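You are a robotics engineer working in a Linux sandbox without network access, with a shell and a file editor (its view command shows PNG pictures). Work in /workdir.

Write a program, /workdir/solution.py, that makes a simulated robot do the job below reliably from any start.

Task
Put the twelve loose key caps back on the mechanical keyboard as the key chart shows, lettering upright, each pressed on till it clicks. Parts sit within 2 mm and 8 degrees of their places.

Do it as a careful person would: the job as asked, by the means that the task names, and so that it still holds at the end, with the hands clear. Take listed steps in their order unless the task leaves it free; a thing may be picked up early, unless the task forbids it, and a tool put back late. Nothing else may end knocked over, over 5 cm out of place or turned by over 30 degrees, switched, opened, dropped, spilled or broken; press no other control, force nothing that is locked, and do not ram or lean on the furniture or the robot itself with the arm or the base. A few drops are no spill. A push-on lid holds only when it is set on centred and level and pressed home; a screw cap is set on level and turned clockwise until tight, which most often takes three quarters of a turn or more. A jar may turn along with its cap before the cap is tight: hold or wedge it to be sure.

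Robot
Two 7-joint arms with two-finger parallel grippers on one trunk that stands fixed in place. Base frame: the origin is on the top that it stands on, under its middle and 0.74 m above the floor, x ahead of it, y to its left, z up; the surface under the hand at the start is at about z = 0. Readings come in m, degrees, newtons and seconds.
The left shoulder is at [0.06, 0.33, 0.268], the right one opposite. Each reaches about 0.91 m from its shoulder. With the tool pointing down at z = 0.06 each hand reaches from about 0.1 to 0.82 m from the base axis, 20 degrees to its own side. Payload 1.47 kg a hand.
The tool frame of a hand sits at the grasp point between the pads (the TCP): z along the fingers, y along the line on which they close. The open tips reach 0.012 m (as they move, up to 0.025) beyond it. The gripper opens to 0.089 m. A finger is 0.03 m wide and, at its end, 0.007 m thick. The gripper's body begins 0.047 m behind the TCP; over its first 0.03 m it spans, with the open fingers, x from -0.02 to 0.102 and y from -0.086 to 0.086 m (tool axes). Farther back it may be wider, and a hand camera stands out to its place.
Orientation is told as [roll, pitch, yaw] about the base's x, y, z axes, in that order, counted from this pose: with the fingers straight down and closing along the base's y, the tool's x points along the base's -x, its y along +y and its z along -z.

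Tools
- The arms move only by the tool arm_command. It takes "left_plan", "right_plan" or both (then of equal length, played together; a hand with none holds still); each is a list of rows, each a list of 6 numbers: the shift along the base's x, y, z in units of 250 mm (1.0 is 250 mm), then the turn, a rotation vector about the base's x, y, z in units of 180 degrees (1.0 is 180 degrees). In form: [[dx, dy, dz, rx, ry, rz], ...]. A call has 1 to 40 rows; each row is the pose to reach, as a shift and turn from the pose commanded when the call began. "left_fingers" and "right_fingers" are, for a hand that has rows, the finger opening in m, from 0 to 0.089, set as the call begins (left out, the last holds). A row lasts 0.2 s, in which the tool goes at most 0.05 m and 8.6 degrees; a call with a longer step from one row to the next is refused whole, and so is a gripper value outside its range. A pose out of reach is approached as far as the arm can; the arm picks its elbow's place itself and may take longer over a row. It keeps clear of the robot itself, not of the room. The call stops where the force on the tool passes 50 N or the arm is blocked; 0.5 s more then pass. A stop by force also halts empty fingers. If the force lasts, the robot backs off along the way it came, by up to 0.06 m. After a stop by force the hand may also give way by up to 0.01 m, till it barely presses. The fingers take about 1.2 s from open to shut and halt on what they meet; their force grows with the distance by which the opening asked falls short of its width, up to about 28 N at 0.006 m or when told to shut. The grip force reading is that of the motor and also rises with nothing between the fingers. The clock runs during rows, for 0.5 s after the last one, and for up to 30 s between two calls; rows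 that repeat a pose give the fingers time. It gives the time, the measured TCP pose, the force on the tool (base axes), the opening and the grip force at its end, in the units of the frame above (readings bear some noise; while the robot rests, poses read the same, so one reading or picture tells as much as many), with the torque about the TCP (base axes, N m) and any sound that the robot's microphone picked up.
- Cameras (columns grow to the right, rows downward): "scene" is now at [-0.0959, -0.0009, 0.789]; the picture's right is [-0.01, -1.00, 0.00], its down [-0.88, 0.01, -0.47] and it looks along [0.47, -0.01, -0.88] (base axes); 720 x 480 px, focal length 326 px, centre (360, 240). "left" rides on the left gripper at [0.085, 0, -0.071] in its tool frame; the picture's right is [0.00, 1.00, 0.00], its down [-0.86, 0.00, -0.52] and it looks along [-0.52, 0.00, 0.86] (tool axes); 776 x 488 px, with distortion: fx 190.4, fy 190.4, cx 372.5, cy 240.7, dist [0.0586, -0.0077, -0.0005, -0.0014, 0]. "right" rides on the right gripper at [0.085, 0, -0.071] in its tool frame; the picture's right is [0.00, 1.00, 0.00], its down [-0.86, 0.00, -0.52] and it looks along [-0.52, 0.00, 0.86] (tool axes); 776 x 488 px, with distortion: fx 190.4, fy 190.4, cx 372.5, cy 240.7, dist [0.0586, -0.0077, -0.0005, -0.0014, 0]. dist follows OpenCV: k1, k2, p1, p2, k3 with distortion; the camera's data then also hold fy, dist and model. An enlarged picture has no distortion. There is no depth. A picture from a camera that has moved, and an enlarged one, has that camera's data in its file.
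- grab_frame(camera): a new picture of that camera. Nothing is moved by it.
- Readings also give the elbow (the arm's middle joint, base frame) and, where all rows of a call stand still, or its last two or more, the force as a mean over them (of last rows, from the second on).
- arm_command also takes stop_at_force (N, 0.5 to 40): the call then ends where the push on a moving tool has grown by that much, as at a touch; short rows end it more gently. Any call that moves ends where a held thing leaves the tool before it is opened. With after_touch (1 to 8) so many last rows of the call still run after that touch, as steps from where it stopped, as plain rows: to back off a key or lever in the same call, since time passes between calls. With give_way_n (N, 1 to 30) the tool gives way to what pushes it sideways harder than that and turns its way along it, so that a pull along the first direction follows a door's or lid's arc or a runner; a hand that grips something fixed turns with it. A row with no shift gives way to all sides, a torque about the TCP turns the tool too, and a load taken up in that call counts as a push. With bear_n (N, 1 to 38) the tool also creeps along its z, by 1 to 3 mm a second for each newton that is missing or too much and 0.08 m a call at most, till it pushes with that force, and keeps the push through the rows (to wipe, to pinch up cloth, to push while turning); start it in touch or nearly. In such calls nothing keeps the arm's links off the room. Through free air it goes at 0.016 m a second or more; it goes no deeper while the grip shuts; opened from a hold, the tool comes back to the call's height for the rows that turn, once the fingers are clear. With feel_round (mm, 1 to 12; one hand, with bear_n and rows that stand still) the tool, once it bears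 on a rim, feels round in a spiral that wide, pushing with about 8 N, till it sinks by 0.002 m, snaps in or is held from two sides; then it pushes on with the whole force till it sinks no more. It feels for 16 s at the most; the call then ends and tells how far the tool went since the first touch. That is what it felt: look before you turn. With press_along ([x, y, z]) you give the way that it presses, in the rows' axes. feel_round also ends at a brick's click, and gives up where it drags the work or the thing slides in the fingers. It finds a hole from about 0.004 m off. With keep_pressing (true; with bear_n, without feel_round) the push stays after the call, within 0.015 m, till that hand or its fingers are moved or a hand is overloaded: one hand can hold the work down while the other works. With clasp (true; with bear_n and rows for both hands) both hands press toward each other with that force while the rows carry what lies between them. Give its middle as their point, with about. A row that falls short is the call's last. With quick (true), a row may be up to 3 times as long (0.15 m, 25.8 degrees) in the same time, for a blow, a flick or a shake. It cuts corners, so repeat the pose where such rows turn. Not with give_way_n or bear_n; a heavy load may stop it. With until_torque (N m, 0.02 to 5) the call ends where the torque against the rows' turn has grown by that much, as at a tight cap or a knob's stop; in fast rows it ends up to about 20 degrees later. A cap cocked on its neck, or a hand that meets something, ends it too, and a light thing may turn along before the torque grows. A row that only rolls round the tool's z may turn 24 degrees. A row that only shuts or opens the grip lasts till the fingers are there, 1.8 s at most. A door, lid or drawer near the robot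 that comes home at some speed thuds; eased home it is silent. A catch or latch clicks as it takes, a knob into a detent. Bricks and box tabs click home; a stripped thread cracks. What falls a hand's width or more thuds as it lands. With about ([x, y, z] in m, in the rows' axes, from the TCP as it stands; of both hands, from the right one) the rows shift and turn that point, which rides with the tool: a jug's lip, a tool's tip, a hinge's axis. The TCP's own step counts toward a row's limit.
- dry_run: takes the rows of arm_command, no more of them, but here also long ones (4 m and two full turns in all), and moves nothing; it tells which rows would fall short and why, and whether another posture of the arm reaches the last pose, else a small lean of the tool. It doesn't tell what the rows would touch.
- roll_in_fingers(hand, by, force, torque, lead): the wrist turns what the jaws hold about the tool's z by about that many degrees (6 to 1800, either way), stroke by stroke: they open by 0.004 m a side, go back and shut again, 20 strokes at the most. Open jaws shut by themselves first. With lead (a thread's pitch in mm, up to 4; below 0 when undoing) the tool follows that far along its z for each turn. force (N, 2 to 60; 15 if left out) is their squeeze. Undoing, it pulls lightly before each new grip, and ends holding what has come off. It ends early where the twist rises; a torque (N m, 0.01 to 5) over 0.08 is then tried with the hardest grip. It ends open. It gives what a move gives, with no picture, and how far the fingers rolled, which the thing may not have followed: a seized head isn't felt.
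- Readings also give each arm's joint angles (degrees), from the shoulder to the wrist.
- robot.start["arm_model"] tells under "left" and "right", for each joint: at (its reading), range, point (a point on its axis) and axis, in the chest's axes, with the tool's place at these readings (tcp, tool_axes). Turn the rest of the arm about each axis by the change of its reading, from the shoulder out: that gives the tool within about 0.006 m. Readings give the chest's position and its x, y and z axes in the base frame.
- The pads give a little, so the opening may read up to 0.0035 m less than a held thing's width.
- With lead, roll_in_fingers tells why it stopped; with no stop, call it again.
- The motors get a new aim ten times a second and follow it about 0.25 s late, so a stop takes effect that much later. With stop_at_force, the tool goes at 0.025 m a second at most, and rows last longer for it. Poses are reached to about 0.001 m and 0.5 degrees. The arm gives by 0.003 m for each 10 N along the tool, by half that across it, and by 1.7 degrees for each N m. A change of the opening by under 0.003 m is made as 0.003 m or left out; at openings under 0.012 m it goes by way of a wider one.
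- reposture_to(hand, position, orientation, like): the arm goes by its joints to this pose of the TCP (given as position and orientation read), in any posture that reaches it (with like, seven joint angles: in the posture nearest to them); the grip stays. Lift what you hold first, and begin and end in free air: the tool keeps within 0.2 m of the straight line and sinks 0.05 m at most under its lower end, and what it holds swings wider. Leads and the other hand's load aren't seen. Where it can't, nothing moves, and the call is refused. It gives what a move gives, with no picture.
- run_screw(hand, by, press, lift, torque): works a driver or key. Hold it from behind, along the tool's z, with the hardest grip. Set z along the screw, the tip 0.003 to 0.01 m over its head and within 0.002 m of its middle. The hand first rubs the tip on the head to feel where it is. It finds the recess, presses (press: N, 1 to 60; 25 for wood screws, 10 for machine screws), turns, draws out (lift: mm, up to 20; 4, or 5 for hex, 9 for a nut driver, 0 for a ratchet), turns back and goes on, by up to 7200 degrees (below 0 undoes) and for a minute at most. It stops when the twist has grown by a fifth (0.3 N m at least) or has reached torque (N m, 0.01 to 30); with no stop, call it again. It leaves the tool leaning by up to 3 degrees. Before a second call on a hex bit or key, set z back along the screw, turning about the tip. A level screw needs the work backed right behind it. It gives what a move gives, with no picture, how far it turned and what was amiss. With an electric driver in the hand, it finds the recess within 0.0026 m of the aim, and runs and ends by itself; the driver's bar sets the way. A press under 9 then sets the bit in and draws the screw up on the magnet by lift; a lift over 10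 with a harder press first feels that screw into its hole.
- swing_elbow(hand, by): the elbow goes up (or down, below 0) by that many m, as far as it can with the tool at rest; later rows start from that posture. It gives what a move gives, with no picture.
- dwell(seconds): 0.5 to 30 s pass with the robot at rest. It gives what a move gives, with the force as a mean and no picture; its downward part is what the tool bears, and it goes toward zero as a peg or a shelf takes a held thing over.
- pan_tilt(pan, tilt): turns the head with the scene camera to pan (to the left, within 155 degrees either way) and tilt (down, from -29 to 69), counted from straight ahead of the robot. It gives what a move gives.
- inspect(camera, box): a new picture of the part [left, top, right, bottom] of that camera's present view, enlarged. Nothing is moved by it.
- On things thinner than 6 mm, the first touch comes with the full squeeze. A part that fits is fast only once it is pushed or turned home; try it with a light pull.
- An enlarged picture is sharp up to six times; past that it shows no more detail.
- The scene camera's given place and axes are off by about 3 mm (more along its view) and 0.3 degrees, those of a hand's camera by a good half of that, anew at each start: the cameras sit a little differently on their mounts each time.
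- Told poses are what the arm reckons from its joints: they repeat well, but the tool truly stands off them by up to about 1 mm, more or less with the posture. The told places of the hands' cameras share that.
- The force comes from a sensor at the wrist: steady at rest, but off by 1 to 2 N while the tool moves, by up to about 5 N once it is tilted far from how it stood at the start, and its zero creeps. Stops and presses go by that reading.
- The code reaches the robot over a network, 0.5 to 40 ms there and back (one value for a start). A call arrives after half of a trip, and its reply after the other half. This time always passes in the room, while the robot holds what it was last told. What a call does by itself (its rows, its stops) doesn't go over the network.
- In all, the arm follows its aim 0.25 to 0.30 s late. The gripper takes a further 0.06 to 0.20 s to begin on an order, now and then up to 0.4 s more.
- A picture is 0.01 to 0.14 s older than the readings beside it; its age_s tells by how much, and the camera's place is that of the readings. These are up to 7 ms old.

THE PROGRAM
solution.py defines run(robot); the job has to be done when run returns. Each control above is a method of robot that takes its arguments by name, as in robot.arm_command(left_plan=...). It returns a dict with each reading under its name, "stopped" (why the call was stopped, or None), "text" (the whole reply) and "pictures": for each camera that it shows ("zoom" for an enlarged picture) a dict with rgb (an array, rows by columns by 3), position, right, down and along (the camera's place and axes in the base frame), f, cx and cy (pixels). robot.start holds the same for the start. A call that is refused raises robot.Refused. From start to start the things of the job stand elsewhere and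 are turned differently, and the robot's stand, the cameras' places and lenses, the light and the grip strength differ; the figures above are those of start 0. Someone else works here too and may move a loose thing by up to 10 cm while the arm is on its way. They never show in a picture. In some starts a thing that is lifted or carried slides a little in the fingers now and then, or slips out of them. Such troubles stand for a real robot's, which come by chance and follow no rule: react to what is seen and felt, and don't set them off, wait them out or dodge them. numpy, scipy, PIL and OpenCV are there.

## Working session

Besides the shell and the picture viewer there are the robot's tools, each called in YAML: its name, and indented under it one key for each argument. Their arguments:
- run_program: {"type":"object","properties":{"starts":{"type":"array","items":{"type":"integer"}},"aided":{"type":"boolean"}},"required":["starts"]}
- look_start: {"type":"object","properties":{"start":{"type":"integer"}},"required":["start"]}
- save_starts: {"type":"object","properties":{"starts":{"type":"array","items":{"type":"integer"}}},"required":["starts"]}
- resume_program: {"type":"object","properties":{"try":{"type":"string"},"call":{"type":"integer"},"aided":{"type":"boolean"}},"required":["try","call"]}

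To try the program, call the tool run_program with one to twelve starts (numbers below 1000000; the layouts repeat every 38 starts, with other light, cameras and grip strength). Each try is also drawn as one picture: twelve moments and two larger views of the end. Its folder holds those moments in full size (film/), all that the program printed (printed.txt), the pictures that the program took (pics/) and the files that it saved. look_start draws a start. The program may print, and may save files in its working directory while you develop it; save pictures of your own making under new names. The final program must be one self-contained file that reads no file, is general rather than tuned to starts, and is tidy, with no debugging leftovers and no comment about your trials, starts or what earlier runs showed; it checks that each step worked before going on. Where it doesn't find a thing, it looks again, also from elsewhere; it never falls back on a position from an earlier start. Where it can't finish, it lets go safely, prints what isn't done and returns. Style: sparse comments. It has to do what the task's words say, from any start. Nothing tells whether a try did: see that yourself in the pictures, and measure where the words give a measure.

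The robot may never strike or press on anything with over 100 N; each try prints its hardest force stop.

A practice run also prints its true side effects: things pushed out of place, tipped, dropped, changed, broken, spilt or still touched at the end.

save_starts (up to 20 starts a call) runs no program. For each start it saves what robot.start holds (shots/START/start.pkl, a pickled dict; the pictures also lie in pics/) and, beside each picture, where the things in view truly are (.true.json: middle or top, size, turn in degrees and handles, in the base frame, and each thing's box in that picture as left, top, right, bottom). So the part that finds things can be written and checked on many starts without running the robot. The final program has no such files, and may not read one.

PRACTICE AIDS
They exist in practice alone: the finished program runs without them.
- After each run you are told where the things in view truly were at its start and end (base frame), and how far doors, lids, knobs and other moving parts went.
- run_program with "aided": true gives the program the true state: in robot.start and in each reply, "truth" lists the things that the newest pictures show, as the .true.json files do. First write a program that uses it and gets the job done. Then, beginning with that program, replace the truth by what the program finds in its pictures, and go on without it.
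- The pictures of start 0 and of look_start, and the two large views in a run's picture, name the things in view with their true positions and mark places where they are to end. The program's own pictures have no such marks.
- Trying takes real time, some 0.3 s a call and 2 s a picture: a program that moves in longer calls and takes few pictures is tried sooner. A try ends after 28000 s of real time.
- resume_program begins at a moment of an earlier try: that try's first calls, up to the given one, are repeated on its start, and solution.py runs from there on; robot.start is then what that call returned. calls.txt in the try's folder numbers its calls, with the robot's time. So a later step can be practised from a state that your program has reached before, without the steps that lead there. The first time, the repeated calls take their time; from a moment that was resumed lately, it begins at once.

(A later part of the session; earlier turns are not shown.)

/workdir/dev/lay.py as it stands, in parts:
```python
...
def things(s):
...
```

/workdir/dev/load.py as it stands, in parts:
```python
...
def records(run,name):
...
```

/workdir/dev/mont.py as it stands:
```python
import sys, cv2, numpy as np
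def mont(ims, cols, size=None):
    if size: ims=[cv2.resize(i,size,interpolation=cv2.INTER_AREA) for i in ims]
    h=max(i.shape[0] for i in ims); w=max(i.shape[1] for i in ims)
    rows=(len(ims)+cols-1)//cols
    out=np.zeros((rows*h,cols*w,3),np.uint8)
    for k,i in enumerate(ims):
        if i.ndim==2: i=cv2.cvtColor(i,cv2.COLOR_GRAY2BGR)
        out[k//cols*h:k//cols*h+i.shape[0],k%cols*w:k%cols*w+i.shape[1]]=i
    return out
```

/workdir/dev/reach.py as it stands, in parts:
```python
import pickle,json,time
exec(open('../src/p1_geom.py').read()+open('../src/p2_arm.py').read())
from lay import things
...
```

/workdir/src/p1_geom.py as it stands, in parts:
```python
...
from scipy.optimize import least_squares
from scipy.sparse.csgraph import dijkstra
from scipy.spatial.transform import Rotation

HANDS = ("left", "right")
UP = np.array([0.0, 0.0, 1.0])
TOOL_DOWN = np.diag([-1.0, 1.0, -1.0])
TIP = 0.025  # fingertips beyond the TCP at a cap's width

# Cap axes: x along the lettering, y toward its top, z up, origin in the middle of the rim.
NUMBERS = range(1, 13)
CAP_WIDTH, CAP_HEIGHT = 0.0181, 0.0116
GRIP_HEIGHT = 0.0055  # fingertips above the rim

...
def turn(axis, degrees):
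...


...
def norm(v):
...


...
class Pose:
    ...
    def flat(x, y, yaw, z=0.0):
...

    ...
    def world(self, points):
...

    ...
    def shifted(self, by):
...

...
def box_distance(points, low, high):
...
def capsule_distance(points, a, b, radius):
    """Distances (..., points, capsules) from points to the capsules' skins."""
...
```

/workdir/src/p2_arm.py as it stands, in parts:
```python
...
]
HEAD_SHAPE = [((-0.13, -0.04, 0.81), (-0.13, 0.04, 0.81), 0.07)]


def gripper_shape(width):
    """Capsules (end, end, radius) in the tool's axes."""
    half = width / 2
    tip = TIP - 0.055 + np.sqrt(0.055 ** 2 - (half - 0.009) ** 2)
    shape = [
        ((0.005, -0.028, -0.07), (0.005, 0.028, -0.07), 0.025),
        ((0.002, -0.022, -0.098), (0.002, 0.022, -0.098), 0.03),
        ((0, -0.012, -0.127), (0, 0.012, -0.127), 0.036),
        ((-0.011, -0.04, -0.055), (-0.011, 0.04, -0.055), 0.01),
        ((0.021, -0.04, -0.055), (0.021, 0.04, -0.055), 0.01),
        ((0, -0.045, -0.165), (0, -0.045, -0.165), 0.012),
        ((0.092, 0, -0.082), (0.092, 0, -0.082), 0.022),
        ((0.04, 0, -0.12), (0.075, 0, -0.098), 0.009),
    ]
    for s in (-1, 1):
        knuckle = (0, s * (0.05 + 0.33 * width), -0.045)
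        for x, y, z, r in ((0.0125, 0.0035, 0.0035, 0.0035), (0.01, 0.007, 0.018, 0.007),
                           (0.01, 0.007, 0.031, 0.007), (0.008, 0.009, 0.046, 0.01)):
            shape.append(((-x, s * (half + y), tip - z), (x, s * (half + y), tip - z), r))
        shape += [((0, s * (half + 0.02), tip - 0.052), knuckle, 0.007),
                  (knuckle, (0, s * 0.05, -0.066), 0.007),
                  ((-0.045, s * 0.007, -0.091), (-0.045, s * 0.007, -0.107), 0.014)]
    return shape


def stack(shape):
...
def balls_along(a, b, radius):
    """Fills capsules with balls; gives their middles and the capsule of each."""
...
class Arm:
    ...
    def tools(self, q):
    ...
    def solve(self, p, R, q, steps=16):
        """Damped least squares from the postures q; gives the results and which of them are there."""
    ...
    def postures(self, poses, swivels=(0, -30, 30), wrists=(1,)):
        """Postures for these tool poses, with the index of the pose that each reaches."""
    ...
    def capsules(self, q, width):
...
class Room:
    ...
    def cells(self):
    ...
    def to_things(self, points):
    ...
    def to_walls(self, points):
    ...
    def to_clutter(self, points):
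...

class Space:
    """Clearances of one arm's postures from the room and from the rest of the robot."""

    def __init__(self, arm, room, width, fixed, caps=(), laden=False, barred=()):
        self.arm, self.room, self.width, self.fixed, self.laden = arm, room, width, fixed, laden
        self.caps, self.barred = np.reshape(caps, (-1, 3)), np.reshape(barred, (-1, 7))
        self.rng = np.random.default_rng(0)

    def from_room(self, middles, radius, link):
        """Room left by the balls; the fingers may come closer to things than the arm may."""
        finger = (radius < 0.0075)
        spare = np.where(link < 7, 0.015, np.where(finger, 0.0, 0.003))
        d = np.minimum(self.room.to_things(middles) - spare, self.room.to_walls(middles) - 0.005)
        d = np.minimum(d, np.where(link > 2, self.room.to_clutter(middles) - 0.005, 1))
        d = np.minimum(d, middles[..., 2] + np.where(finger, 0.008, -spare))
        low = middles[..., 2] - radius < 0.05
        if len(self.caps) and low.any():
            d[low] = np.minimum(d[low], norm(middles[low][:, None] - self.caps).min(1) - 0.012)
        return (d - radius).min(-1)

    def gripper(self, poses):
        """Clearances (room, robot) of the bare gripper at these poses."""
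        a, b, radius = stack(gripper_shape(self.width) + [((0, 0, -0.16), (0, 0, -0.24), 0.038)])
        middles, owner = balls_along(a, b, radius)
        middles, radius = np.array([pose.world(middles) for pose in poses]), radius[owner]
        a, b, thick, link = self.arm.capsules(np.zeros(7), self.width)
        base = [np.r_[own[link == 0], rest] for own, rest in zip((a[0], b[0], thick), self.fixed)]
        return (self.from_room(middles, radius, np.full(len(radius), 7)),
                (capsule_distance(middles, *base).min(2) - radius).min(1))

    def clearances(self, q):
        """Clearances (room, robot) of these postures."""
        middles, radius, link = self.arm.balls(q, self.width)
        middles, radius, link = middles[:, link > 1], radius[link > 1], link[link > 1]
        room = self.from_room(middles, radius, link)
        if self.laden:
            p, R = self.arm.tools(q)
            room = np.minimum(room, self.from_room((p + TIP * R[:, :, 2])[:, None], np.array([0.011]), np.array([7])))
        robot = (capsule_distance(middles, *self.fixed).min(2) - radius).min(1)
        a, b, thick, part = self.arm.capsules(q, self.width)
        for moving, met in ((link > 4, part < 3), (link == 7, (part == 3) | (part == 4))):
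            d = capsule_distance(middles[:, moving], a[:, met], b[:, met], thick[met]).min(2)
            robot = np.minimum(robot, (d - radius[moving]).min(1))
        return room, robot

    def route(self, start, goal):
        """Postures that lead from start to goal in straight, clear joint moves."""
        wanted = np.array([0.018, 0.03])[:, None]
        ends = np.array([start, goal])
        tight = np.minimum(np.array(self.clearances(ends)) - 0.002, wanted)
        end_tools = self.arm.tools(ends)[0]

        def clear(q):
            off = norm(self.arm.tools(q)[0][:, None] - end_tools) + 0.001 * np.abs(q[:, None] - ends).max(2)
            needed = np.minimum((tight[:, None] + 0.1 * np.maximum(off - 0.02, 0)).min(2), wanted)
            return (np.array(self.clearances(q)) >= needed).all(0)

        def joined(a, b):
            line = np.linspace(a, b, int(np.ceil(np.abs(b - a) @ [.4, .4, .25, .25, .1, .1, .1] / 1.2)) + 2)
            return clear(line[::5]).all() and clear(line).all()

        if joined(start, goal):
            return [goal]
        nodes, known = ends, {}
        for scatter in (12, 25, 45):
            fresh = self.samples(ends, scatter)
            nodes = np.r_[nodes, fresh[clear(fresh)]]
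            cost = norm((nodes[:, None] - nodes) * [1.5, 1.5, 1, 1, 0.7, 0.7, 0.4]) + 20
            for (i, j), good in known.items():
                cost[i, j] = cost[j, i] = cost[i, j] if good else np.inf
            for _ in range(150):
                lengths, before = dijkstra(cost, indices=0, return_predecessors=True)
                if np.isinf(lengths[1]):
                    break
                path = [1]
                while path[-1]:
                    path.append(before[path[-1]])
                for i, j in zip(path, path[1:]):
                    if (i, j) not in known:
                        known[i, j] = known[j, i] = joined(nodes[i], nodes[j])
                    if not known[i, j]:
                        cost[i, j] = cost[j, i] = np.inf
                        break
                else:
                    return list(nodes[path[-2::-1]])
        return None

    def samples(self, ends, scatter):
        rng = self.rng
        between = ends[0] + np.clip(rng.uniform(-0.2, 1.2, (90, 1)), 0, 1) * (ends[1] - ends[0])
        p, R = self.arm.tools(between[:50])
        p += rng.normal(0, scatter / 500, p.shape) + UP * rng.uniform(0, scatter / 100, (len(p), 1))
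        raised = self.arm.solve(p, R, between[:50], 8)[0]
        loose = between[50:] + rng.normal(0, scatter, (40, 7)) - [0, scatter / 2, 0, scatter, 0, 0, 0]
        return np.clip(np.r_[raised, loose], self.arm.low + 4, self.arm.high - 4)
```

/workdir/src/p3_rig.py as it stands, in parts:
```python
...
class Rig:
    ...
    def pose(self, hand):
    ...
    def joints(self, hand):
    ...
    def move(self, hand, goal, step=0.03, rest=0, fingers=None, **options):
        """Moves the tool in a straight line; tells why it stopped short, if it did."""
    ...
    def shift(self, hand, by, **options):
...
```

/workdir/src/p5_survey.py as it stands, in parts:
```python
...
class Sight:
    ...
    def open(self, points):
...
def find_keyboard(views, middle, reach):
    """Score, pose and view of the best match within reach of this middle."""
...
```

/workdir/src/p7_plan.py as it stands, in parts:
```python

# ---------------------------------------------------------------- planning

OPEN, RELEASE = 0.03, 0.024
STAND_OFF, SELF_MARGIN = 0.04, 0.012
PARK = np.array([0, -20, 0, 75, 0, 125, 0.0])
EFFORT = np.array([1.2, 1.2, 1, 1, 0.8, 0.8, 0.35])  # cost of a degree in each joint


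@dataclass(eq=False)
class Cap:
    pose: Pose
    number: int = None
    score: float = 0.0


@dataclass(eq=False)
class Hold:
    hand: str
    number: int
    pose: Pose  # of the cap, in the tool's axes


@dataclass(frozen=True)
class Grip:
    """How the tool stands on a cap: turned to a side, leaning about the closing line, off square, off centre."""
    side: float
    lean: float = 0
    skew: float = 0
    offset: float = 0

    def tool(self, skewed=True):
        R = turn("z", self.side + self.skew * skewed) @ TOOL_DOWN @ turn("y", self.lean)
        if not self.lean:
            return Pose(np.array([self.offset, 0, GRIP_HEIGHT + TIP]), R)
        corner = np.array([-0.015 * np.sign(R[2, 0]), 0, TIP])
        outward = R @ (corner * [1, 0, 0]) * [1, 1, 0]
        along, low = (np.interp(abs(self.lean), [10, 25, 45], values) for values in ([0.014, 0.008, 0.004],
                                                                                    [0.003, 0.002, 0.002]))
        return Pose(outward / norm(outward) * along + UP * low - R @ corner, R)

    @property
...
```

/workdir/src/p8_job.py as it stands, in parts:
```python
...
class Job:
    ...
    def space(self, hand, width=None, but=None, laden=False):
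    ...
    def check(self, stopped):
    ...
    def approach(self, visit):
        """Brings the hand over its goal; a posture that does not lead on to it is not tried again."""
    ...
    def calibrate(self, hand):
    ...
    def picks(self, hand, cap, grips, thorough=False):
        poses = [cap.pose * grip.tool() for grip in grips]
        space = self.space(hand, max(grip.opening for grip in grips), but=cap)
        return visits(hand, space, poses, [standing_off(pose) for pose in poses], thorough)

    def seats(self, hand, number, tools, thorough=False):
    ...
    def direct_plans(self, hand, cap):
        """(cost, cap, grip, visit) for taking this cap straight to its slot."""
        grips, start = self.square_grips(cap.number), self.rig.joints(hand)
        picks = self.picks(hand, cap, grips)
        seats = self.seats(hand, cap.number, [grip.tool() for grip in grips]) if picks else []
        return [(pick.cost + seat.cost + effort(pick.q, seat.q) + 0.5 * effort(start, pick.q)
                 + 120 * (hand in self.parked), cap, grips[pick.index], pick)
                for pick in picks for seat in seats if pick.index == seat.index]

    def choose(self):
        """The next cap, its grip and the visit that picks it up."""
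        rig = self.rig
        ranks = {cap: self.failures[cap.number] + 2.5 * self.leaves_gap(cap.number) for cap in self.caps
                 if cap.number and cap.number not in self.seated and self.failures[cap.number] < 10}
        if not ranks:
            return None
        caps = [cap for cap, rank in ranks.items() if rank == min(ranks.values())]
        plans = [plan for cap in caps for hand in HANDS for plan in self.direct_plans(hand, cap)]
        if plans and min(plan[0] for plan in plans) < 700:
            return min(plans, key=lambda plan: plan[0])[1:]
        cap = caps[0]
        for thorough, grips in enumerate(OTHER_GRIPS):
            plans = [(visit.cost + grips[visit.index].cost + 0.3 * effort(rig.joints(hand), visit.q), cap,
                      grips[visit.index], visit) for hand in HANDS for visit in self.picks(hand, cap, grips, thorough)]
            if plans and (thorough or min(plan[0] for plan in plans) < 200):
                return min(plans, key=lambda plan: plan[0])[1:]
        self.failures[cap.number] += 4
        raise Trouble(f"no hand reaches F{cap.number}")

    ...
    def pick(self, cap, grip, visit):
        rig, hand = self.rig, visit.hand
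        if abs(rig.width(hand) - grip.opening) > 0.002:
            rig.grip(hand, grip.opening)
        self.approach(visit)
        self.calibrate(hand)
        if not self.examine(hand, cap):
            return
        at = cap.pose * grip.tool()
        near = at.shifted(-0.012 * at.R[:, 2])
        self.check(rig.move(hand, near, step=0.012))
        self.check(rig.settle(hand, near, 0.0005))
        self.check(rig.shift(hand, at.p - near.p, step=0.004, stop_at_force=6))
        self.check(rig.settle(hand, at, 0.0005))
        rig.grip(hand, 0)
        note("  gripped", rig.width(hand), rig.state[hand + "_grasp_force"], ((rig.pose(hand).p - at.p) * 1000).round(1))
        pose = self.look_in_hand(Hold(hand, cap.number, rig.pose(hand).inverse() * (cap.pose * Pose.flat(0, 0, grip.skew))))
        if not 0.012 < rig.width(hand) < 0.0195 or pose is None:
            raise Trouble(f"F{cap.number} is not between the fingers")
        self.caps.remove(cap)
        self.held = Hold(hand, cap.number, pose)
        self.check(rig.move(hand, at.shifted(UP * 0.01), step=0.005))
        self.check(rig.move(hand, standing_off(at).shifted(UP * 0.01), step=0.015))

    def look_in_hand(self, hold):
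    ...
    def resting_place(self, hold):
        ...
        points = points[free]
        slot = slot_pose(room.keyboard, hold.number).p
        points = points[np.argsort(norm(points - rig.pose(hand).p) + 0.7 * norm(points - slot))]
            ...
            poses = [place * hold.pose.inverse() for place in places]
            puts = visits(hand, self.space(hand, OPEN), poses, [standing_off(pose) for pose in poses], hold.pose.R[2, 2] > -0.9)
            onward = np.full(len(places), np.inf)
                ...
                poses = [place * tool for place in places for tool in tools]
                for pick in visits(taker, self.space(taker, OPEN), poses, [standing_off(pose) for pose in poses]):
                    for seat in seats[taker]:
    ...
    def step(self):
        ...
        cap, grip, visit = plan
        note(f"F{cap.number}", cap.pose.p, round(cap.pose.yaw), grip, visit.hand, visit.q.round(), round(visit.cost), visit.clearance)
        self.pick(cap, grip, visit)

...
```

View /tmp/a.png

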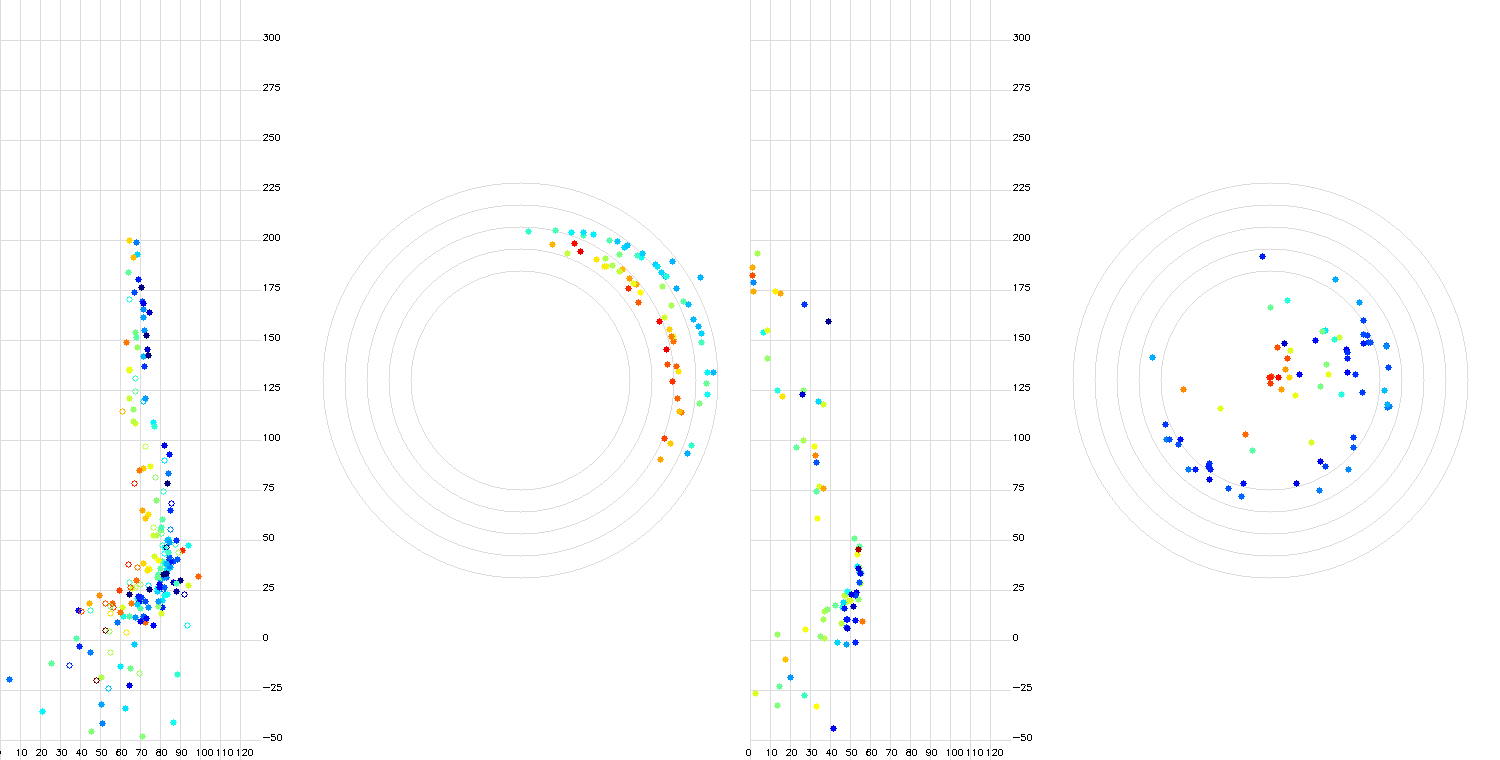

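```bash
cd /workdir; cat > dev/b4.py <<'E'
exec(open('/workdir/dev/load.py').read())
B=[o for o in pickle.load(open('/workdir/dev/bound2.pkl','rb')) if o['deg']<0.5]
def cyl(P,cx,cy,R,z0,z1):
    d=np.stack([np.hypot(P[...,0]-cx,P[...,1]-cy)-R,np.maximum(z0-P[...,2],P[...,2]-z1)],-1)
    return norm(np.maximum(d,0))+np.minimum(d.max(-1),0)
def balls(o):
    a,b,r=stack(gripper_shape(o['width'])); n=5
    m=np.linspace(a,b,n).reshape(-1,3); own=np.tile(np.arange(len(a)),n); own=np.where(own>=8,8+(own-8)%7,own)
    return (Pose(o['p'],o['R']).world(m)-np.r_[o['centre'],0])*1000,np.tile(r,n)*1000,own
base=[o for o in B if o['centre']!=(0,0) and o['why']=="the robot's body" and o['armclear']>0.0 and o['pair'][0]==7 and o['pair'][2] in('o0','o1','s0','s1')]
mast=[o for o in B if o['centre']==(0,0) and o['pair'][0]==7 and o['armclear']>0.0]
print(len(base),len(mast))
def prep(L):
    x=[balls(o) for o in L]; return np.array([i[0] for i in x]),x[0][1],x[0][2]
Pb,r,own=prep(base); Pm,_,_=prep(mast)
def D(x):
    dr=x[:15][own]; y=x[15:]
    db=np.minimum(cyl(Pb,y[0],y[1],y[2],y[3],y[4]),cyl(Pb,y[5],0,y[6],90,260))-r-dr-20
    t=np.clip((Pm[...,2]-y[13])/650,0,1)
    post=np.hypot(Pm[...,0]-y[12]+130*t,Pm[...,1])-y[11]
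    dm=np.minimum(cyl(Pm,y[7],0,y[8],y[9],y[10]),np.where(Pm[...,2]>20,post,99))-r-dr-20
    return db,dm
def f(x):
    db,dm=D(x); return np.r_[db.min(1),dm.min(1),x[:15]*.25,x[8]*5]
x0=np.r_[np.zeros(15),8,0,56,35,95,0,47,0,34,10,45,12,0,80]
s=least_squares(f,x0,loss='soft_l1',f_scale=1.5); print(s.x[:15].round(1),s.x[15:].round(1))
db,dm=D(s.x)
for d in (db,dm):
    print(np.percentile(d.min(1),[2,10,25,50,75,90,98]).round(1)); k=own[d.argmin(1)]
    print({int(j):(int((k==j).sum()),float(d.min(1)[k==j].std().round(1))) for j in np.unique(k)})
W=np.array([o['width'] for o in base]); print([(w,np.median(db.min(1)[abs(W-w)<.005]).round(1),db.min(1)[abs(W-w)<.005].std().round(1)) for w in (0,.03,.089)])
E
python3 dev/b4.py
```

```text
256 167
[ 2.8 -0.4  0.  -0.4 -1.7 -0.  -4.9  0.  -0.1 -1.5 -2.5 -3.1 -2.5 -2.5 -1.7] [16.8 -0.8 50.7 43.7 82.8 13.5 39.7 -0.4 35.8 36.1 52.   2.8 -1.2 79.4]
[-4.6 -2.4 -1.  -0.1  1.1  2.3  4.2]
{0: (3, 4.7), 3: (6, 6.9), 4: (5, 1.9), 6: (36, 2.3), 8: (113, 1.5), 9: (40, 2.0), 10: (7, 1.3), 11: (10, 2.1), 13: (31, 2.9), 14: (5, 1.9)}
[-11.5  -3.3  -1.3   0.1   1.4   4.2   9.8]
{0: (1, 0.0), 1: (2, 2.2), 3: (6, 4.1), 4: (5, 4.6), 6: (17, 4.2), 8: (67, 4.2), 9: (25, 2.0), 10: (7, 1.1), 11: (8, 1.7), 12: (9, 2.0), 13: (12, 3.8), 14: (8, 7.1)}
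[(0, np.float64(-0.5), np.float64(1.6)), (0.03, np.float64(0.1), np.float64(2.3)), (0.089, np.float64(-0.5), np.float64(2.6))]
```

```bash
cd /workdir; cat > dev/b5.py <<'E'
exec(open('/workdir/dev/b4.py').read().split("def D(x)")[0])
import re
extra=[]
for p in records('025_start33','probes'):
    m=re.search(r"short: row 2 \(row 2: the arm would meet the robot's body; short by ([\d.]+) m",p['text'])
    if m and float(m[1])<.147 and p['lean']!=-10:
        d=p['b'].p-p['a'].p; extra.append(dict(p=p['b'].p-d/norm(d)*float(m[1]),R=p['b'].R,centre=p['centre'],width=.03,az=p['az'],lean=p['lean'],z=p['z']))
Pb,r,own=prep(base+extra); w=np.r_[np.ones(len(base)),[4 if abs(e['az'])>100 else 1 for e in extra]]
def D(y,P=Pb):
    a=np.array([[y[0],0,y[1]],[y[4],0,100]]); b=np.array([[y[0],0,y[2]],[y[4],0,210]])
    return (capsule_distance(P,a,b,np.array([y[3],y[5]])).min(2)-r)
s=least_squares(lambda y:D(y).min(1)*w,[6,58,70,76,5,66],loss='soft_l1',f_scale=1.5); print(s.x.round(1))
d=D(s.x).min(1); print(np.percentile(d,[2,10,25,50,75,90,98]).round(1)); k=own[D(s.x).argmin(1)]
print({int(j):(int((k==j).sum()),float(np.median(d[k==j]).round(1)),float(d[k==j].std().round(1))) for j in np.unique(k)})
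print([(e['az'],e['lean'],e['z'],round(float(x),1)) for e,x in zip(extra,d[len(base):])])
E
python3 dev/b5.py
```

```text
256 167
[15.2 63.1 63.1 72.3 18.8 52.4]
[-10.1  -4.3  -2.3  -0.3   2.7   4.6   9.4]
{1: (2, 0.3, 1.8), 3: (4, -0.1, 9.4), 4: (4, -2.2, 1.0), 6: (47, -3.3, 2.7), 8: (143, 0.8, 4.1), 9: (50, 0.1, 5.1), 10: (4, -2.9, 2.4), 11: (3, -0.1, 1.0), 12: (2, 0.6, 2.8), 13: (33, -1.5, 3.3), 14: (4, 0.5, 1.3)}
[(0, 15, 0.002, -4.8), (0, 15, 0.03, -6.8), (0, 30, 0.002, -7.3), (0, 30, 0.03, -7.3), (0, 45, 0.002, -0.2), (0, 45, 0.03, -0.6), (0, 60, 0.002, -0.1), (0, 60, 0.03, -1.7), (0, -22, 0.002, 4.9), (0, -22, 0.03, 0.7), (0, -35, 0.002, 1.8), (0, -35, 0.03, 0.3), (60, 15, 0.002, -1.6), (60, 15, 0.03, -3.6), (60, 30, 0.002, -4.0), (60, 30, 0.03, -1.1), (60, 45, 0.002, -1.8), (60, 45, 0.03, -1.2), (60, 60, 0.002, -0.8), (60, 60, 0.03, -1.3), (60, -22, 0.002, 4.8), (60, -22, 0.03, -0.8), (60, -35, 0.002, -0.6), (60, -35, 0.03, -1.2), (110, -22, 0.002, 15.5), (110, -22, 0.03, 14.5), (70, 15, 0.002, -1.3), (70, 15, 0.03, -3.3), (70, 30, 0.002, -3.7), (70, 30, 0.03, -3.7), (70, 45, 0.002, -2.4), (70, 45, 0.03, -1.8), (70, 60, 0.002, -1.4), (70, 60, 0.03, -3.0), (70, -22, 0.002, 10.5), (70, -22, 0.03, 0.5), (70, -35, 0.002, -0.3), (70, -35, 0.03, -2.8), (-105, -22, 0.002, 11.5), (-105, -22, 0.03, 10.3)]
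```

```bash
cd /workdir; cat > dev/r5.py <<'E'
exec(open('/workdir/dev/load.py').read())
job=[s for s in records('024_start5','states') if s[0]==178][0][1]
h='right'; job.barred={h:[] for h in HANDS}
sp=job.space(h,laden=True); q0=job.rig.joints(h); q1=PARK*sp.arm.sign; print(q0,q1,sp.arm.low,sp.arm.high)
L=np.linspace(q0,q1,21); print(np.array(sp.clearances(L)).round(3)); print(sp.arm.tools(L)[0].T.round(2))
t=time.time(); print(sp.route(q0,q1),time.time()-t)
t=time.time(); sp.clearances(L); print(time.time()-t)
for sc in (12,25,45):
    f=sp.samples(np.array([q0,q1]),sc); r,b=sp.clearances(f); print(sc,((r>.018)&(b>.03)).mean())
E
python3 dev/r5.py
```

```text
[  8.7  51.1  48.  116.2 155.7 -86.3  28.7] [  0. -20.   0.  75.   0. 125.   0.] [-175. -116. -175.   -3. -175.  -95. -175.] [175. 118. 175. 181. 175. 178. 175.]
[[ 0.028  0.011 -0.003 -0.041 -0.053  0.005 -0.029 -0.073 -0.1   -0.109 -0.106 -0.105 -0.093 -0.072 -0.045 -0.015  0.017  0.052  0.079  0.077  0.075]
 [ 0.061  0.084  0.105  0.126  0.145  0.162  0.177  0.188  0.188  0.189  0.189  0.189  0.19   0.19   0.19   0.191  0.188  0.171  0.153  0.132  0.11 ]]
[[ 0.22  0.27  0.34  0.41  0.49  0.57  0.63  0.67  0.7   0.7   0.7   0.68  0.65  0.62  0.58  0.55  0.51  0.48  0.43  0.38  0.32]
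 [-0.2  -0.18 -0.17 -0.15 -0.12 -0.1  -0.08 -0.05 -0.03 -0.02 -0.    0.   -0.   -0.01 -0.03 -0.07 -0.11 -0.16 -0.22 -0.28 -0.33]
 [ 0.1   0.06  0.04  0.03  0.05  0.09  0.15  0.21  0.28  0.35  0.41  0.45  0.49  0.51  0.53  0.53  0.54  0.54  0.55  0.56  0.57]]
None 1.7374205589294434
0.0033788681030273438
12 0.45555555555555555
25 0.45555555555555555
45 0.4888888888888889
```

```bash
cd /workdir; python3 - <<'E'
p='src/p2_arm.py'; s=open(p).read()
s=s.replace('''HEAD_SHAPE = [((-0.13, -0.04, 0.81), (-0.13, 0.04, 0.81), 0.07)]
''','''HEAD_SHAPE = [((-0.13, -0.04, 0.81), (-0.13, 0.04, 0.81), 0.07)]
# The arm's controller keeps the hands this far from the arms' feet and from the mast.
KEEP_OUT = [((0, 0, 0.035), (0, 0, 0.045), 0.055)] + [
    zone for y in (-0.33, 0.33)
    for zone in (((0.033, y, 0.063), (0.075, y, 0.063), 0.072), ((0.07, y, 0.1), (0.07, y, 0.21), 0.058))]
''')
i=s.index('class Space:')
s=s[:i]+'''class Space:
    """Clearances of one arm's postures from the room and from the rest of the robot."""

    def __init__(self, arm, room, width, others, caps=(), laden=False, barred=()):
        self.arm, self.room, self.width, self.laden = arm, room, width, laden
        self.caps, self.barred = np.reshape(caps, (-1, 3)), np.reshape(barred, (-1, 7))
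        a, b, radius, link = arm.capsules(np.zeros(7), width)
        self.fixed = [np.r_[own[link == 0], rest] for own, rest in zip((a[0], b[0], radius), others)]

    def from_room(self, middles, radius, link):
        """Room left by the balls; the fingers may come closer to things than the arm may."""
        finger = radius < 0.0075
        spare = np.where(link < 7, 0.015, np.where(finger, 0.0, 0.003))
        d = np.minimum(self.room.to_things(middles) - spare, self.room.to_walls(middles) - 0.005)
        d = np.minimum(d, np.where(link > 2, self.room.to_clutter(middles) - 0.005, 1))
        d = np.minimum(d, middles[..., 2] + np.where(finger, 0.008, -spare))
        d = np.minimum(d, middles[..., 0] + BEHIND)
        low = middles[..., 2] - radius < 0.05
        if len(self.caps) and low.any():
            d[low] = np.minimum(d[low], norm(middles[low][:, None] - self.caps).min(1) - 0.012)
        return (d - radius).min(-1)

    def from_body(self, middles, radius, moving=True):
        d = capsule_distance(middles, *self.fixed).min(2) - np.where(radius < 0.0075, 0.002, 0.01)
        if moving:
            d = np.minimum(d, capsule_distance(middles, *stack(KEEP_OUT)).min(2))
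        return (d - radius).min(1)

    def gripper(self, poses):
        """The least clearance of the bare gripper at these poses, while its fingers shut."""
        least = np.full(len(poses), np.inf)
        for width in np.arange(self.width, CAP_WIDTH, -0.018):
            a, b, radius = stack(gripper_shape(width) + [((0, 0, -0.16), (0, 0, -0.24), 0.038)])
            middles, owner = balls_along(a, b, radius)
            middles, radius = np.array([pose.world(middles) for pose in poses]), radius[owner]
            least = np.min([least, self.from_room(middles, radius, np.full(len(radius), 7)),
                            self.from_body(middles, radius, width == self.width)], 0)
        return least

    def clearances(self, q):
        """Clearances of these postures: from the room, of the gripper from the body, of the arm from the robot."""
        middles, radius, link = self.arm.balls(q, self.width)
        room = self.from_room(middles[:, link > 1], radius[link > 1], link[link > 1])
        if self.laden:
            p, R = self.arm.tools(q)
            room = np.minimum(room, self.from_room((p + TIP * R[:, :, 2])[:, None], np.array([0.011]), np.array([7])))
        wrist, upper = (link == 5) | (link == 6), (link > 1) & (link < 5)
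        others = [column[4:] for column in self.fixed]
        arm = np.minimum(self.from_body(middles[:, wrist], radius[wrist]),
                         (capsule_distance(middles[:, upper], *others).min(2) - radius[upper]).min(1) - 0.01)
        a, b, thick, part = self.arm.capsules(q, self.width)
        for moving, met in ((link > 4, (part == 1) | (part == 2)), (link == 7, (part == 3) | (part == 4))):
            d = capsule_distance(middles[:, moving], a[:, met], b[:, met], thick[met]).min(2)
            arm = np.minimum(arm, (d - radius[moving]).min(1) - 0.012)
        return np.array([room, self.from_body(middles[:, link == 7], radius[link == 7]), arm])

    def route(self, start, goal):
        """Postures that lead from start to goal in straight, clear joint moves."""
        wanted, ends = 0.018, np.array([start, goal])
        tight = np.minimum(self.clearances(ends) - 0.002, wanted)
        end_tools = self.arm.tools(ends)[0]

        def clear(q):
            off = norm(self.arm.tools(q)[0][:, None] - end_tools) + 0.001 * np.abs(q[:, None] - ends).max(2)
            needed = np.minimum((tight[:, None] + 0.1 * np.maximum(off - 0.02, 0)).min(2), wanted)
            return (self.clearances(q) >= needed).all(0)

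        def advance(a, b):
            """How far the straight move from a to b is clear."""
            line = np.linspace(a, b, int(np.ceil(np.abs(b - a) @ [.4, .4, .25, .25, .1, .1, .1] / 1.2)) + 2)
            for i in range(1, len(line), 12):
                blocked = ~clear(line[i:i + 12])
                if blocked.any():
                    return line[max(i + blocked.argmax() - 2, 0)]
            return b

        path = self.explore(start, goal, advance)
        return path and shorten(path, lambda a, b: advance(a, b) is b)[1:]

    def explore(self, start, goal, advance):
        """Grows a tree of clear moves from each end till the two meet."""
        rng, trees = np.random.default_rng(), ([[start]], [[goal]])

        def grow(tree, target):
            branch = tree[effort(np.array([branch[-1] for branch in tree]), target).argmin()]
            tip = advance(branch[-1], target)
            if tip is target or effort(tip, branch[-1]) > 2:
                tree.append(branch + [tip])
                return tree[-1]
            return None

        target = start
        for count in range(1200):
            first, second = trees[::(-1) ** count]
            if (branch := grow(first, target)) and (other := grow(second, branch[-1])) and other[-1] is branch[-1]:
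                return (branch + other[-2::-1])[::(-1) ** count]
            near = second[rng.integers(len(second))][-1] if rng.random() < 0.5 else start + rng.random() * (goal - start)
            target = self.stray(near, min(10 + count / 4, 50), rng)
        return None

    def stray(self, q, scatter, rng):
        """A posture near q, more likely a higher one."""
        if rng.random() < 0.5:
            q = q + rng.normal(0, scatter, 7) - [0, scatter / 2, 0, scatter / 2, 0, 0, 0]
        else:
            tool = self.arm.tool(q)
            away = rng.normal(0, scatter / 500, 3) + (UP - rng.random() * tool.R[:, 2]) * rng.uniform(0, scatter / 100)
            q = self.arm.solve(tool.p + away, tool.R, q, 6)[0][0]
        return np.clip(q, self.arm.low + 4, self.arm.high - 4)


def effort(a, b):
    return norm((a - b) * EFFORT)


def shorten(path, joined):
    """Cuts corners off a path, where that saves more than a stop costs."""
    rng = np.random.default_rng(0)

    def length(points):
        return (effort(np.array(points[1:]), points[:-1]) + 25).sum()

    for _ in range(80 * (len(path) > 2)):
        cuts = np.sort(rng.uniform(-0.5, len(path) - 0.5, 2).clip(0, len(path) - 1))
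        cuts = np.where(rng.random(2) < 0.5, np.rint(cuts), cuts)
        a, b = (np.array([np.interp(cut, range(len(path)), joint) for joint in np.transpose(path)]) for cut in cuts)
        shorter = path[:int(np.ceil(cuts[0]))] + [a, b] + path[int(cuts[1]) + 1:]
        if length(shorter) < length(path) - 1 and joined(a, b):
            path = shorter
    return path
'''
s=s.replace('''def gripper_shape(width):''','''BEHIND = 0.45  # how far behind the robot an arm may swing
EFFORT = np.array([1.2, 1.2, 1, 1, 0.8, 0.8, 0.35])  # cost of a degree in each joint


def gripper_shape(width):''').replace("0.058))]\n\n\nBEHIND","0.058))]\nBEHIND")
open(p,'w').write(s)
p='src/p1_geom.py'; s=open(p).read()
s=s.replace("from scipy.sparse.csgraph import dijkstra\n","")
open(p,'w').write(s)

open('src/p7_plan.py','w').write('''

# ---------------------------------------------------------------- planning

OPEN, RELEASE = 0.03, 0.024
STAND_OFF = 0.04
PARK = np.array([0, -20, 0, 75, 0, 125, 0.0])


@dataclass(eq=False)
class Cap:
    pose: Pose  # on the desk, z up; a cap on its side has its top toward x
    number: int = None
    score: float = 0.0
    tilt: float = UPRIGHT


@dataclass(eq=False)
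class Hold:
    hand: str
    number: int
    pose: Pose  # as the cap is to be set down, in the tool's axes
    tilt: float = UPRIGHT


@dataclass(frozen=True)
class Grip:
    """How the tool stands on a cap: turned to a side, leaning about the closing line, off square, off centre."""
    side: float
    lean: float = 0
    skew: float = 0
    offset: float = 0
    opening: float = OPEN
    flips: bool = False

    def tool(self):
        R = turn("z", self.side + self.skew) @ TOOL_DOWN @ turn("y", self.lean)
        if self.flips:
            return Pose(UP * (0.0012 + PAD / 2 * abs(R[2, 0])) - TIP * R[:, 2], R)
        if not self.lean:
            return Pose(np.array([self.offset, 0, GRIP_HEIGHT + TIP]), R)
        corner = np.array([-PAD / 2 * np.sign(R[2, 0]), 0, TIP])
        outward = R @ (corner * [1, 0, 0]) * [1, 1, 0]
        along, low = (np.interp(abs(self.lean), [10, 25, 45], values) for values in ([0.014, 0.008, 0.004],
                                                                                    [0.003, 0.002, 0.002]))
        return Pose(outward / norm(outward) * (along + self.offset) + UP * low - R @ corner, R)

    @property
    def cost(self):
        return 3 * abs(self.lean) + 4 * abs(self.skew) + 5000 * (self.opening - OPEN) + 30000 * abs(self.offset)


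SIDES = (0, 90, 180, 270)
LEANS = (0, -12, 12, -24, 24, -34, 34, 44, 54, 62)
OTHER_GRIPS = [
    [Grip(side) for side in SIDES],
    [Grip(side, lean, skew, opening=0.034) for side in SIDES for lean in LEANS for skew in (0, -15, 15, -30, 30)],
    [Grip(side, lean, skew, offset, opening) for side in SIDES for lean in (-34, 44, 54, 62)
     for skew in (0, -15, 15, -30, 30) for offset in (0, 0.003) for opening in (0.034, 0.05, 0.065, 0.08)],
]
# Gripped with one of these and let go with the other, a cap is rolled by a quarter turn.
FLIPS = {48: Grip(0, -34, flips=True), -34: Grip(180, 48, flips=True)}


def flip_grips(tilt):
    turns = SIDES if tilt == INVERTED else (0,)
    return [Grip((side + 180 * (lean < 0)) % 360, lean, flips=True) for side in turns for lean in FLIPS]


@dataclass(eq=False)
class Visit:
    """A way to bring a hand to one of several poses: by a posture that stands off it."""
    hand: str
    index: int
    goal: Pose
    above: Pose
    q: np.ndarray
    cost: float


def standing_off(pose):
    return pose.shifted(-STAND_OFF * pose.R[:, 2])


def visits(hand, space, poses, aboves=None, thorough=False):
    """The clear postures for going to these poses in a straight line from those above them."""
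    arm, aboves = space.arm, aboves or [standing_off(pose) for pose in poses]
    open_ones = np.flatnonzero(space.gripper(poses) > 0.001)
    if not len(open_ones):
        return []
    seeds = dict(swivels=(0, -25, 25, -55, 55), wrists=(1, -1)) if thorough else {}
    q, index = arm.postures([poses[i] for i in open_ones], **seeds)
    index = open_ones[index]
    if not len(q):
        return []
    high, there = arm.solve(np.array([aboves[i].p for i in index]), np.array([aboves[i].R for i in index]), q, 8)
    travel = np.minimum(np.minimum(q, high) - arm.low, arm.high - np.maximum(q, high)).min(1)
    clearances = np.minimum(space.clearances(q), space.clearances(high))
    cost = [4000, 9000, 6000] @ np.maximum([[0.012], [0.012], [0.033]] - clearances, 0)
    cost += 8 * np.maximum(15 - travel, 0) + 10 * np.maximum(np.abs(q - high).max(1) - 15, 0)
    cost += 3 * np.maximum(20 - np.abs(q[:, 5]), 0) + 2 * np.maximum(np.abs(q[:, [0, 2, 4]]) - 100, 0).sum(1)
    cost += 300 * (np.abs(high[:, None] - space.barred).max(2) < 20).sum(1)
    good = there & (clearances > 0.001).all(0) & (travel > 3)
    return [Visit(hand, index[i], poses[index[i]], aboves[index[i]], high[i], cost[i]) for i in np.flatnonzero(good)]
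''')
p='src/p1_geom.py'; s=open(p).read()
s=s.replace('''TIP = 0.025  # fingertips beyond the TCP at a cap's width
''','''TIP = 0.025  # fingertips beyond the TCP at a cap's width
PAD = 0.03
''').replace('''GRIP_HEIGHT =''','''UPRIGHT, ON_SIDE, INVERTED = 0, 101, 180  # the tilts at which a cap rests
GRIP_HEIGHT =''')
open(p,'w').write(s)

p='src/p8_job.py'; s=open(p).read()
s=s.replace('''        poses = [cap.pose * grip.tool() for grip in grips]
        space = self.space(hand, max(grip.opening for grip in grips), but=cap)
        return visits(hand, space, poses, [standing_off(pose) for pose in poses], thorough)
''','''        """(grip, visit) for each way to take this cap with one of these grips."""
        found = []
        for opening in {grip.opening for grip in grips}:
            alike = [grip for grip in grips if grip.opening == opening]
            poses = [cap.pose * grip.tool() for grip in alike]
            found += [(alike[visit.index], visit)
                      for visit in visits(hand, self.space(hand, opening, but=cap), poses, thorough=thorough)]
        return found
''')
s=s.replace('''                 + 120 * (hand in self.parked), cap, grips[pick.index], pick)
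                for pick in picks for seat in seats if pick.index == seat.index]''','''                 + 120 * (hand in self.parked), cap, grip, pick)
                for grip, pick in picks for seat in seats if pick.index == seat.index]''')
s=s.replace('''        for thorough, grips in enumerate(OTHER_GRIPS):
            plans = [(visit.cost + grips[visit.index].cost + 0.3 * effort(rig.joints(hand), visit.q), cap,
                      grips[visit.index], visit) for hand in HANDS for visit in self.picks(hand, cap, grips, thorough)]
            if plans and (thorough or min(plan[0] for plan in plans) < 200):
                return min(plans, key=lambda plan: plan[0])[1:]
''','''        plans = []
        for level, (grips, enough) in enumerate(zip(OTHER_GRIPS, (200, 450, np.inf))):
            plans += [(visit.cost + grip.cost + 0.3 * effort(rig.joints(hand), visit.q), cap, grip, visit)
                      for hand in HANDS for grip, visit in self.picks(hand, cap, grips, level > 0)]
            if plans and min(plan[0] for plan in plans) < enough:
                return min(plans, key=lambda plan: plan[0])[1:]
''')
s=s.replace('''        self.check(rig.move(hand, at.shifted(UP * 0.01), step=0.005))
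        self.check(rig.move(hand, standing_off(at).shifted(UP * 0.01), step=0.015))
''','''        self.check(rig.move(hand, standing_off(at), step=0.008))
''')
s=s.replace('''visits(hand, self.space(hand, OPEN), poses, [standing_off(pose) for pose in poses], hold.pose.R[2, 2] > -0.9)''','''visits(hand, self.space(hand, OPEN), poses, thorough=hold.pose.R[2, 2] > -0.9)''')
s=s.replace('''visits(taker, self.space(taker, OPEN), poses, [standing_off(pose) for pose in poses])''','''visits(taker, self.space(taker, OPEN), poses)''')
s=s.replace(", round(visit.cost), visit.clearance)",", round(visit.cost))")
s=s.replace('''        if abs(rig.width(hand) - grip.opening) > 0.002:
            rig.grip(hand, grip.opening)
        self.approach(visit)
        self.calibrate(hand)
''','''        if abs(rig.width(hand) - grip.opening) > 0.002:
            self.check(rig.shift(hand, UP * 0.02 * (rig.pose(hand).p[2] < 0.12)))
            rig.grip(hand, grip.opening)
        self.approach(visit)
        if grip.opening < 0.04:
            self.calibrate(hand)
''')
open(p,'w').write(s)
E
cat > dev/v1.py <<'E'
# offline: plan the picks of all caps near the robot's body in all layouts
exec(open('/workdir/dev/load.py').read())
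os.chdir('/workdir/dev'); from lay import things
class Fake:
    def __init__(s,st): s.start=st
def make(s):
    job=Job(Fake(pickle.load(open(f'/workdir/shots/{s}/start.pkl','rb')))); T=things(s); room=job.room
    ch=[t for t in T if t['name']=='key chart']; kb=[t for t in T if t['name']=='mechanical keyboard']
    if kb: room.keyboard=Pose.flat(*kb[0]['centre'][:2],-90)
    else: room.keyboard=find_keyboard(list(job.rig.plain.values()),[.3,0],.8)[1]
    if ch: room.chart=Pose.flat(*ch[0]['centre'][:2],ch[0]['yaw'])
    k=room.keyboard.p; room.desk=np.array([[k[0]-.365,k[1]-.58],[k[0]+.45,1.14]])
    room.clutter=np.maximum(box_distance(room.cells(),[k[0]-.12,k[1]+.52,-1],[k[0]+.4,k[1]+1,1]),0)
    job.rows=dict.fromkeys(HANDS,room.keyboard); job.parked=set(HANDS)
    for h in HANDS: job.rig.state[h+'_joint angles']=list(PARK*job.rig.arms[h].sign); job.rig.state[h+'_width']=.03
    job.caps=[Cap(Pose.flat(*t['centre'][:2],t['yaw']),None) for t in T if t['name']=='key cap']
    return job
if __name__=='__main__':
  for s in map(int,sys.argv[1:]):
    job=make(s)
    for cap in job.caps:
        p=cap.pose.p[:2]; d=min(norm(p-[.06,.33]),norm(p-[.06,-.33]),norm(p)+.01)
        if d>.112: continue
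        cap.number=6; t=time.time()
        try: _,g,v=job.choose()
        except Trouble as e: print(s,p,e); cap.number=None; job.failures.clear(); continue
        cap.number=None; t1=time.time()
        sp=job.space(v.hand,g.opening); r=sp.route(job.rig.joints(v.hand),v.q)
        print(s,p,round(d*1000),v.hand[0],(g.side,g.lean,g.skew,g.offset,g.opening),v.q.round().astype(int),round(v.cost),'route',r and len(r),'t %.1f %.1f'%(t1-t,time.time()-t1),flush=True)
E
(python3 dev/v1.py 0 2 5 7 8 10 11 12 > /tmp/o1 2>&1 &  python3 dev/v1.py 15 18 25 26 27 30 32 34 35 36 > /tmp/o2 2>&1; wait); cat /tmp/o1 /tmp/o2
```

```text
0 [ 0.126 -0.268] 91 l (90, -24, -30, 0, 0.034) [ 37  35  43 118 -14  20 141] 101 route 2 t 0.1 0.3
0 [ 0.052 -0.219] 111 l (270, -24, 0, 0, 0.034) [  50   24   42  128  -69   25 -100] 74 route 3 t 0.4 0.9
2 [-0.001  0.249] 101 r (0, -12, 0, 0, 0.034) [ 58  37  47 108 -50  47 -97] 83 route 3 t 0.3 0.8
5 [ 0.02  -0.227] 110 l (180, -24, 0, 0, 0.034) [  54   24   38  127  -66   19 -113] 126 route 4 t 0.3 1.1
5 [ 0.031 -0.087] 102 l (270, -24, 0, 0, 0.034) [ 28  19  54 134  11  42  64] 106 route 1 t 0.4 0.0
5 [-0.009  0.245] 109 r (90, -12, -15, 0, 0.034) [  56   34   45  114  -45   37 -133] 27 route 2 t 0.4 0.5
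5 [0.04  0.255] no hand reaches F6
5 [ 0.143 -0.282] 96 l (0, -24, 0, 0, 0.034) [ 35  44  46 103 -11  37 113] 41 route 2 t 0.2 0.3
7 [0.019 0.237] 102 r (90, -12, 0, 0, 0.034) [  51   31   45  118  -40   33 -152] 32 route 3 t 0.3 0.5
8 [-0.041 -0.064] 86 r (270, -24, 0, 0, 0.034) [ 99  11  49 150 126 -41 145] 129 route 7 t 0.2 1.1
8 [0.016 0.084] 96 r (0, -12, 0, 0, 0.034) [ 41  22  53 127 -14  51  41] 32 route 1 t 0.3 0.0
10 [ 0.08  -0.055] 107 l (90, -24, 0, 0, 0.034) [ 51  15  25 129  14  55  38] 18 route 1 t 0.3 0.0
11 [ 0.148 -0.287] 98 l (270, -24, 30, 0, 0.034) [53 41 25 93 10 48 86] 77 route 1 t 0.1 0.0
12 [ 0.105 -0.255] 87 l (0, 44, 0, 0, 0.034) [  73   23    5  124   93   27 -129] 93 route 1 t 0.1 0.0
12 [-0.032  0.274] 108 r (180, -24, -30, 0, 0.034) [ 64  36  43 111 -68  39 -92] 101 route 3 t 0.1 0.8
15 [ 0.107 -0.419] 101 r (90, -34, 0, 0, 0.034) [-24 -27 -52 166 -17  68  21] 45 route 1 t 0.2 0.0
18 [0.107 0.234] 107 r (270, -12, 0, 0, 0.034) [108  24 -24 119  24  28 152] 43 route 1 t 0.3 0.0
25 [0.152 0.313] 94 r (180, -24, 0, 0, 0.034) [55 48 25 81  7 54 85] 91 route 1 t 0.1 0.0
26 [ 0.135 -0.26 ] 103 l (180, -24, 0, 0, 0.034) [ 52  37  26 101  13  45  84] 85 route 1 t 0.3 0.0
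27 [ 0.062 -0.242] 88 l (180, 44, 0, 0, 0.034) [ 48  34  20 131 -66 -26  15] 91 route 3 t 0.2 0.9
30 [ 0.152 -0.337] no hand reaches F6
30 [ 0.098 -0.249] 89 l (180, -34, 0, 0, 0.034) [  84   31  -17  116  -97  -27 -109] 33 route 2 t 0.2 0.5
32 [0.068 0.039] 88 r (90, 34, -15, 0, 0.034) [  26   29   50  123    1   63 -137] 54 route 1 t 0.1 0.0
34 [ 0.048 -0.402] no hand reaches F6
35 [ 0.041 -0.404] 76 r (270, 62, 15, 0, 0.034) [-121   55   33  124  158  -75   26] 256 route 2 t 0.6 0.5
35 [ 0.088 -0.236] 98 l (0, -34, 0, 0, 0.034) [  77   27   -8  123  -91  -21 -116] 15 route 1 t 0.3 0.0
36 [0.105 0.234] 106 r (180, -12, 0, 0, 0.034) [ 58  27  25 114  -2  34 125] 36 route 1 t 0.4 0.0
```

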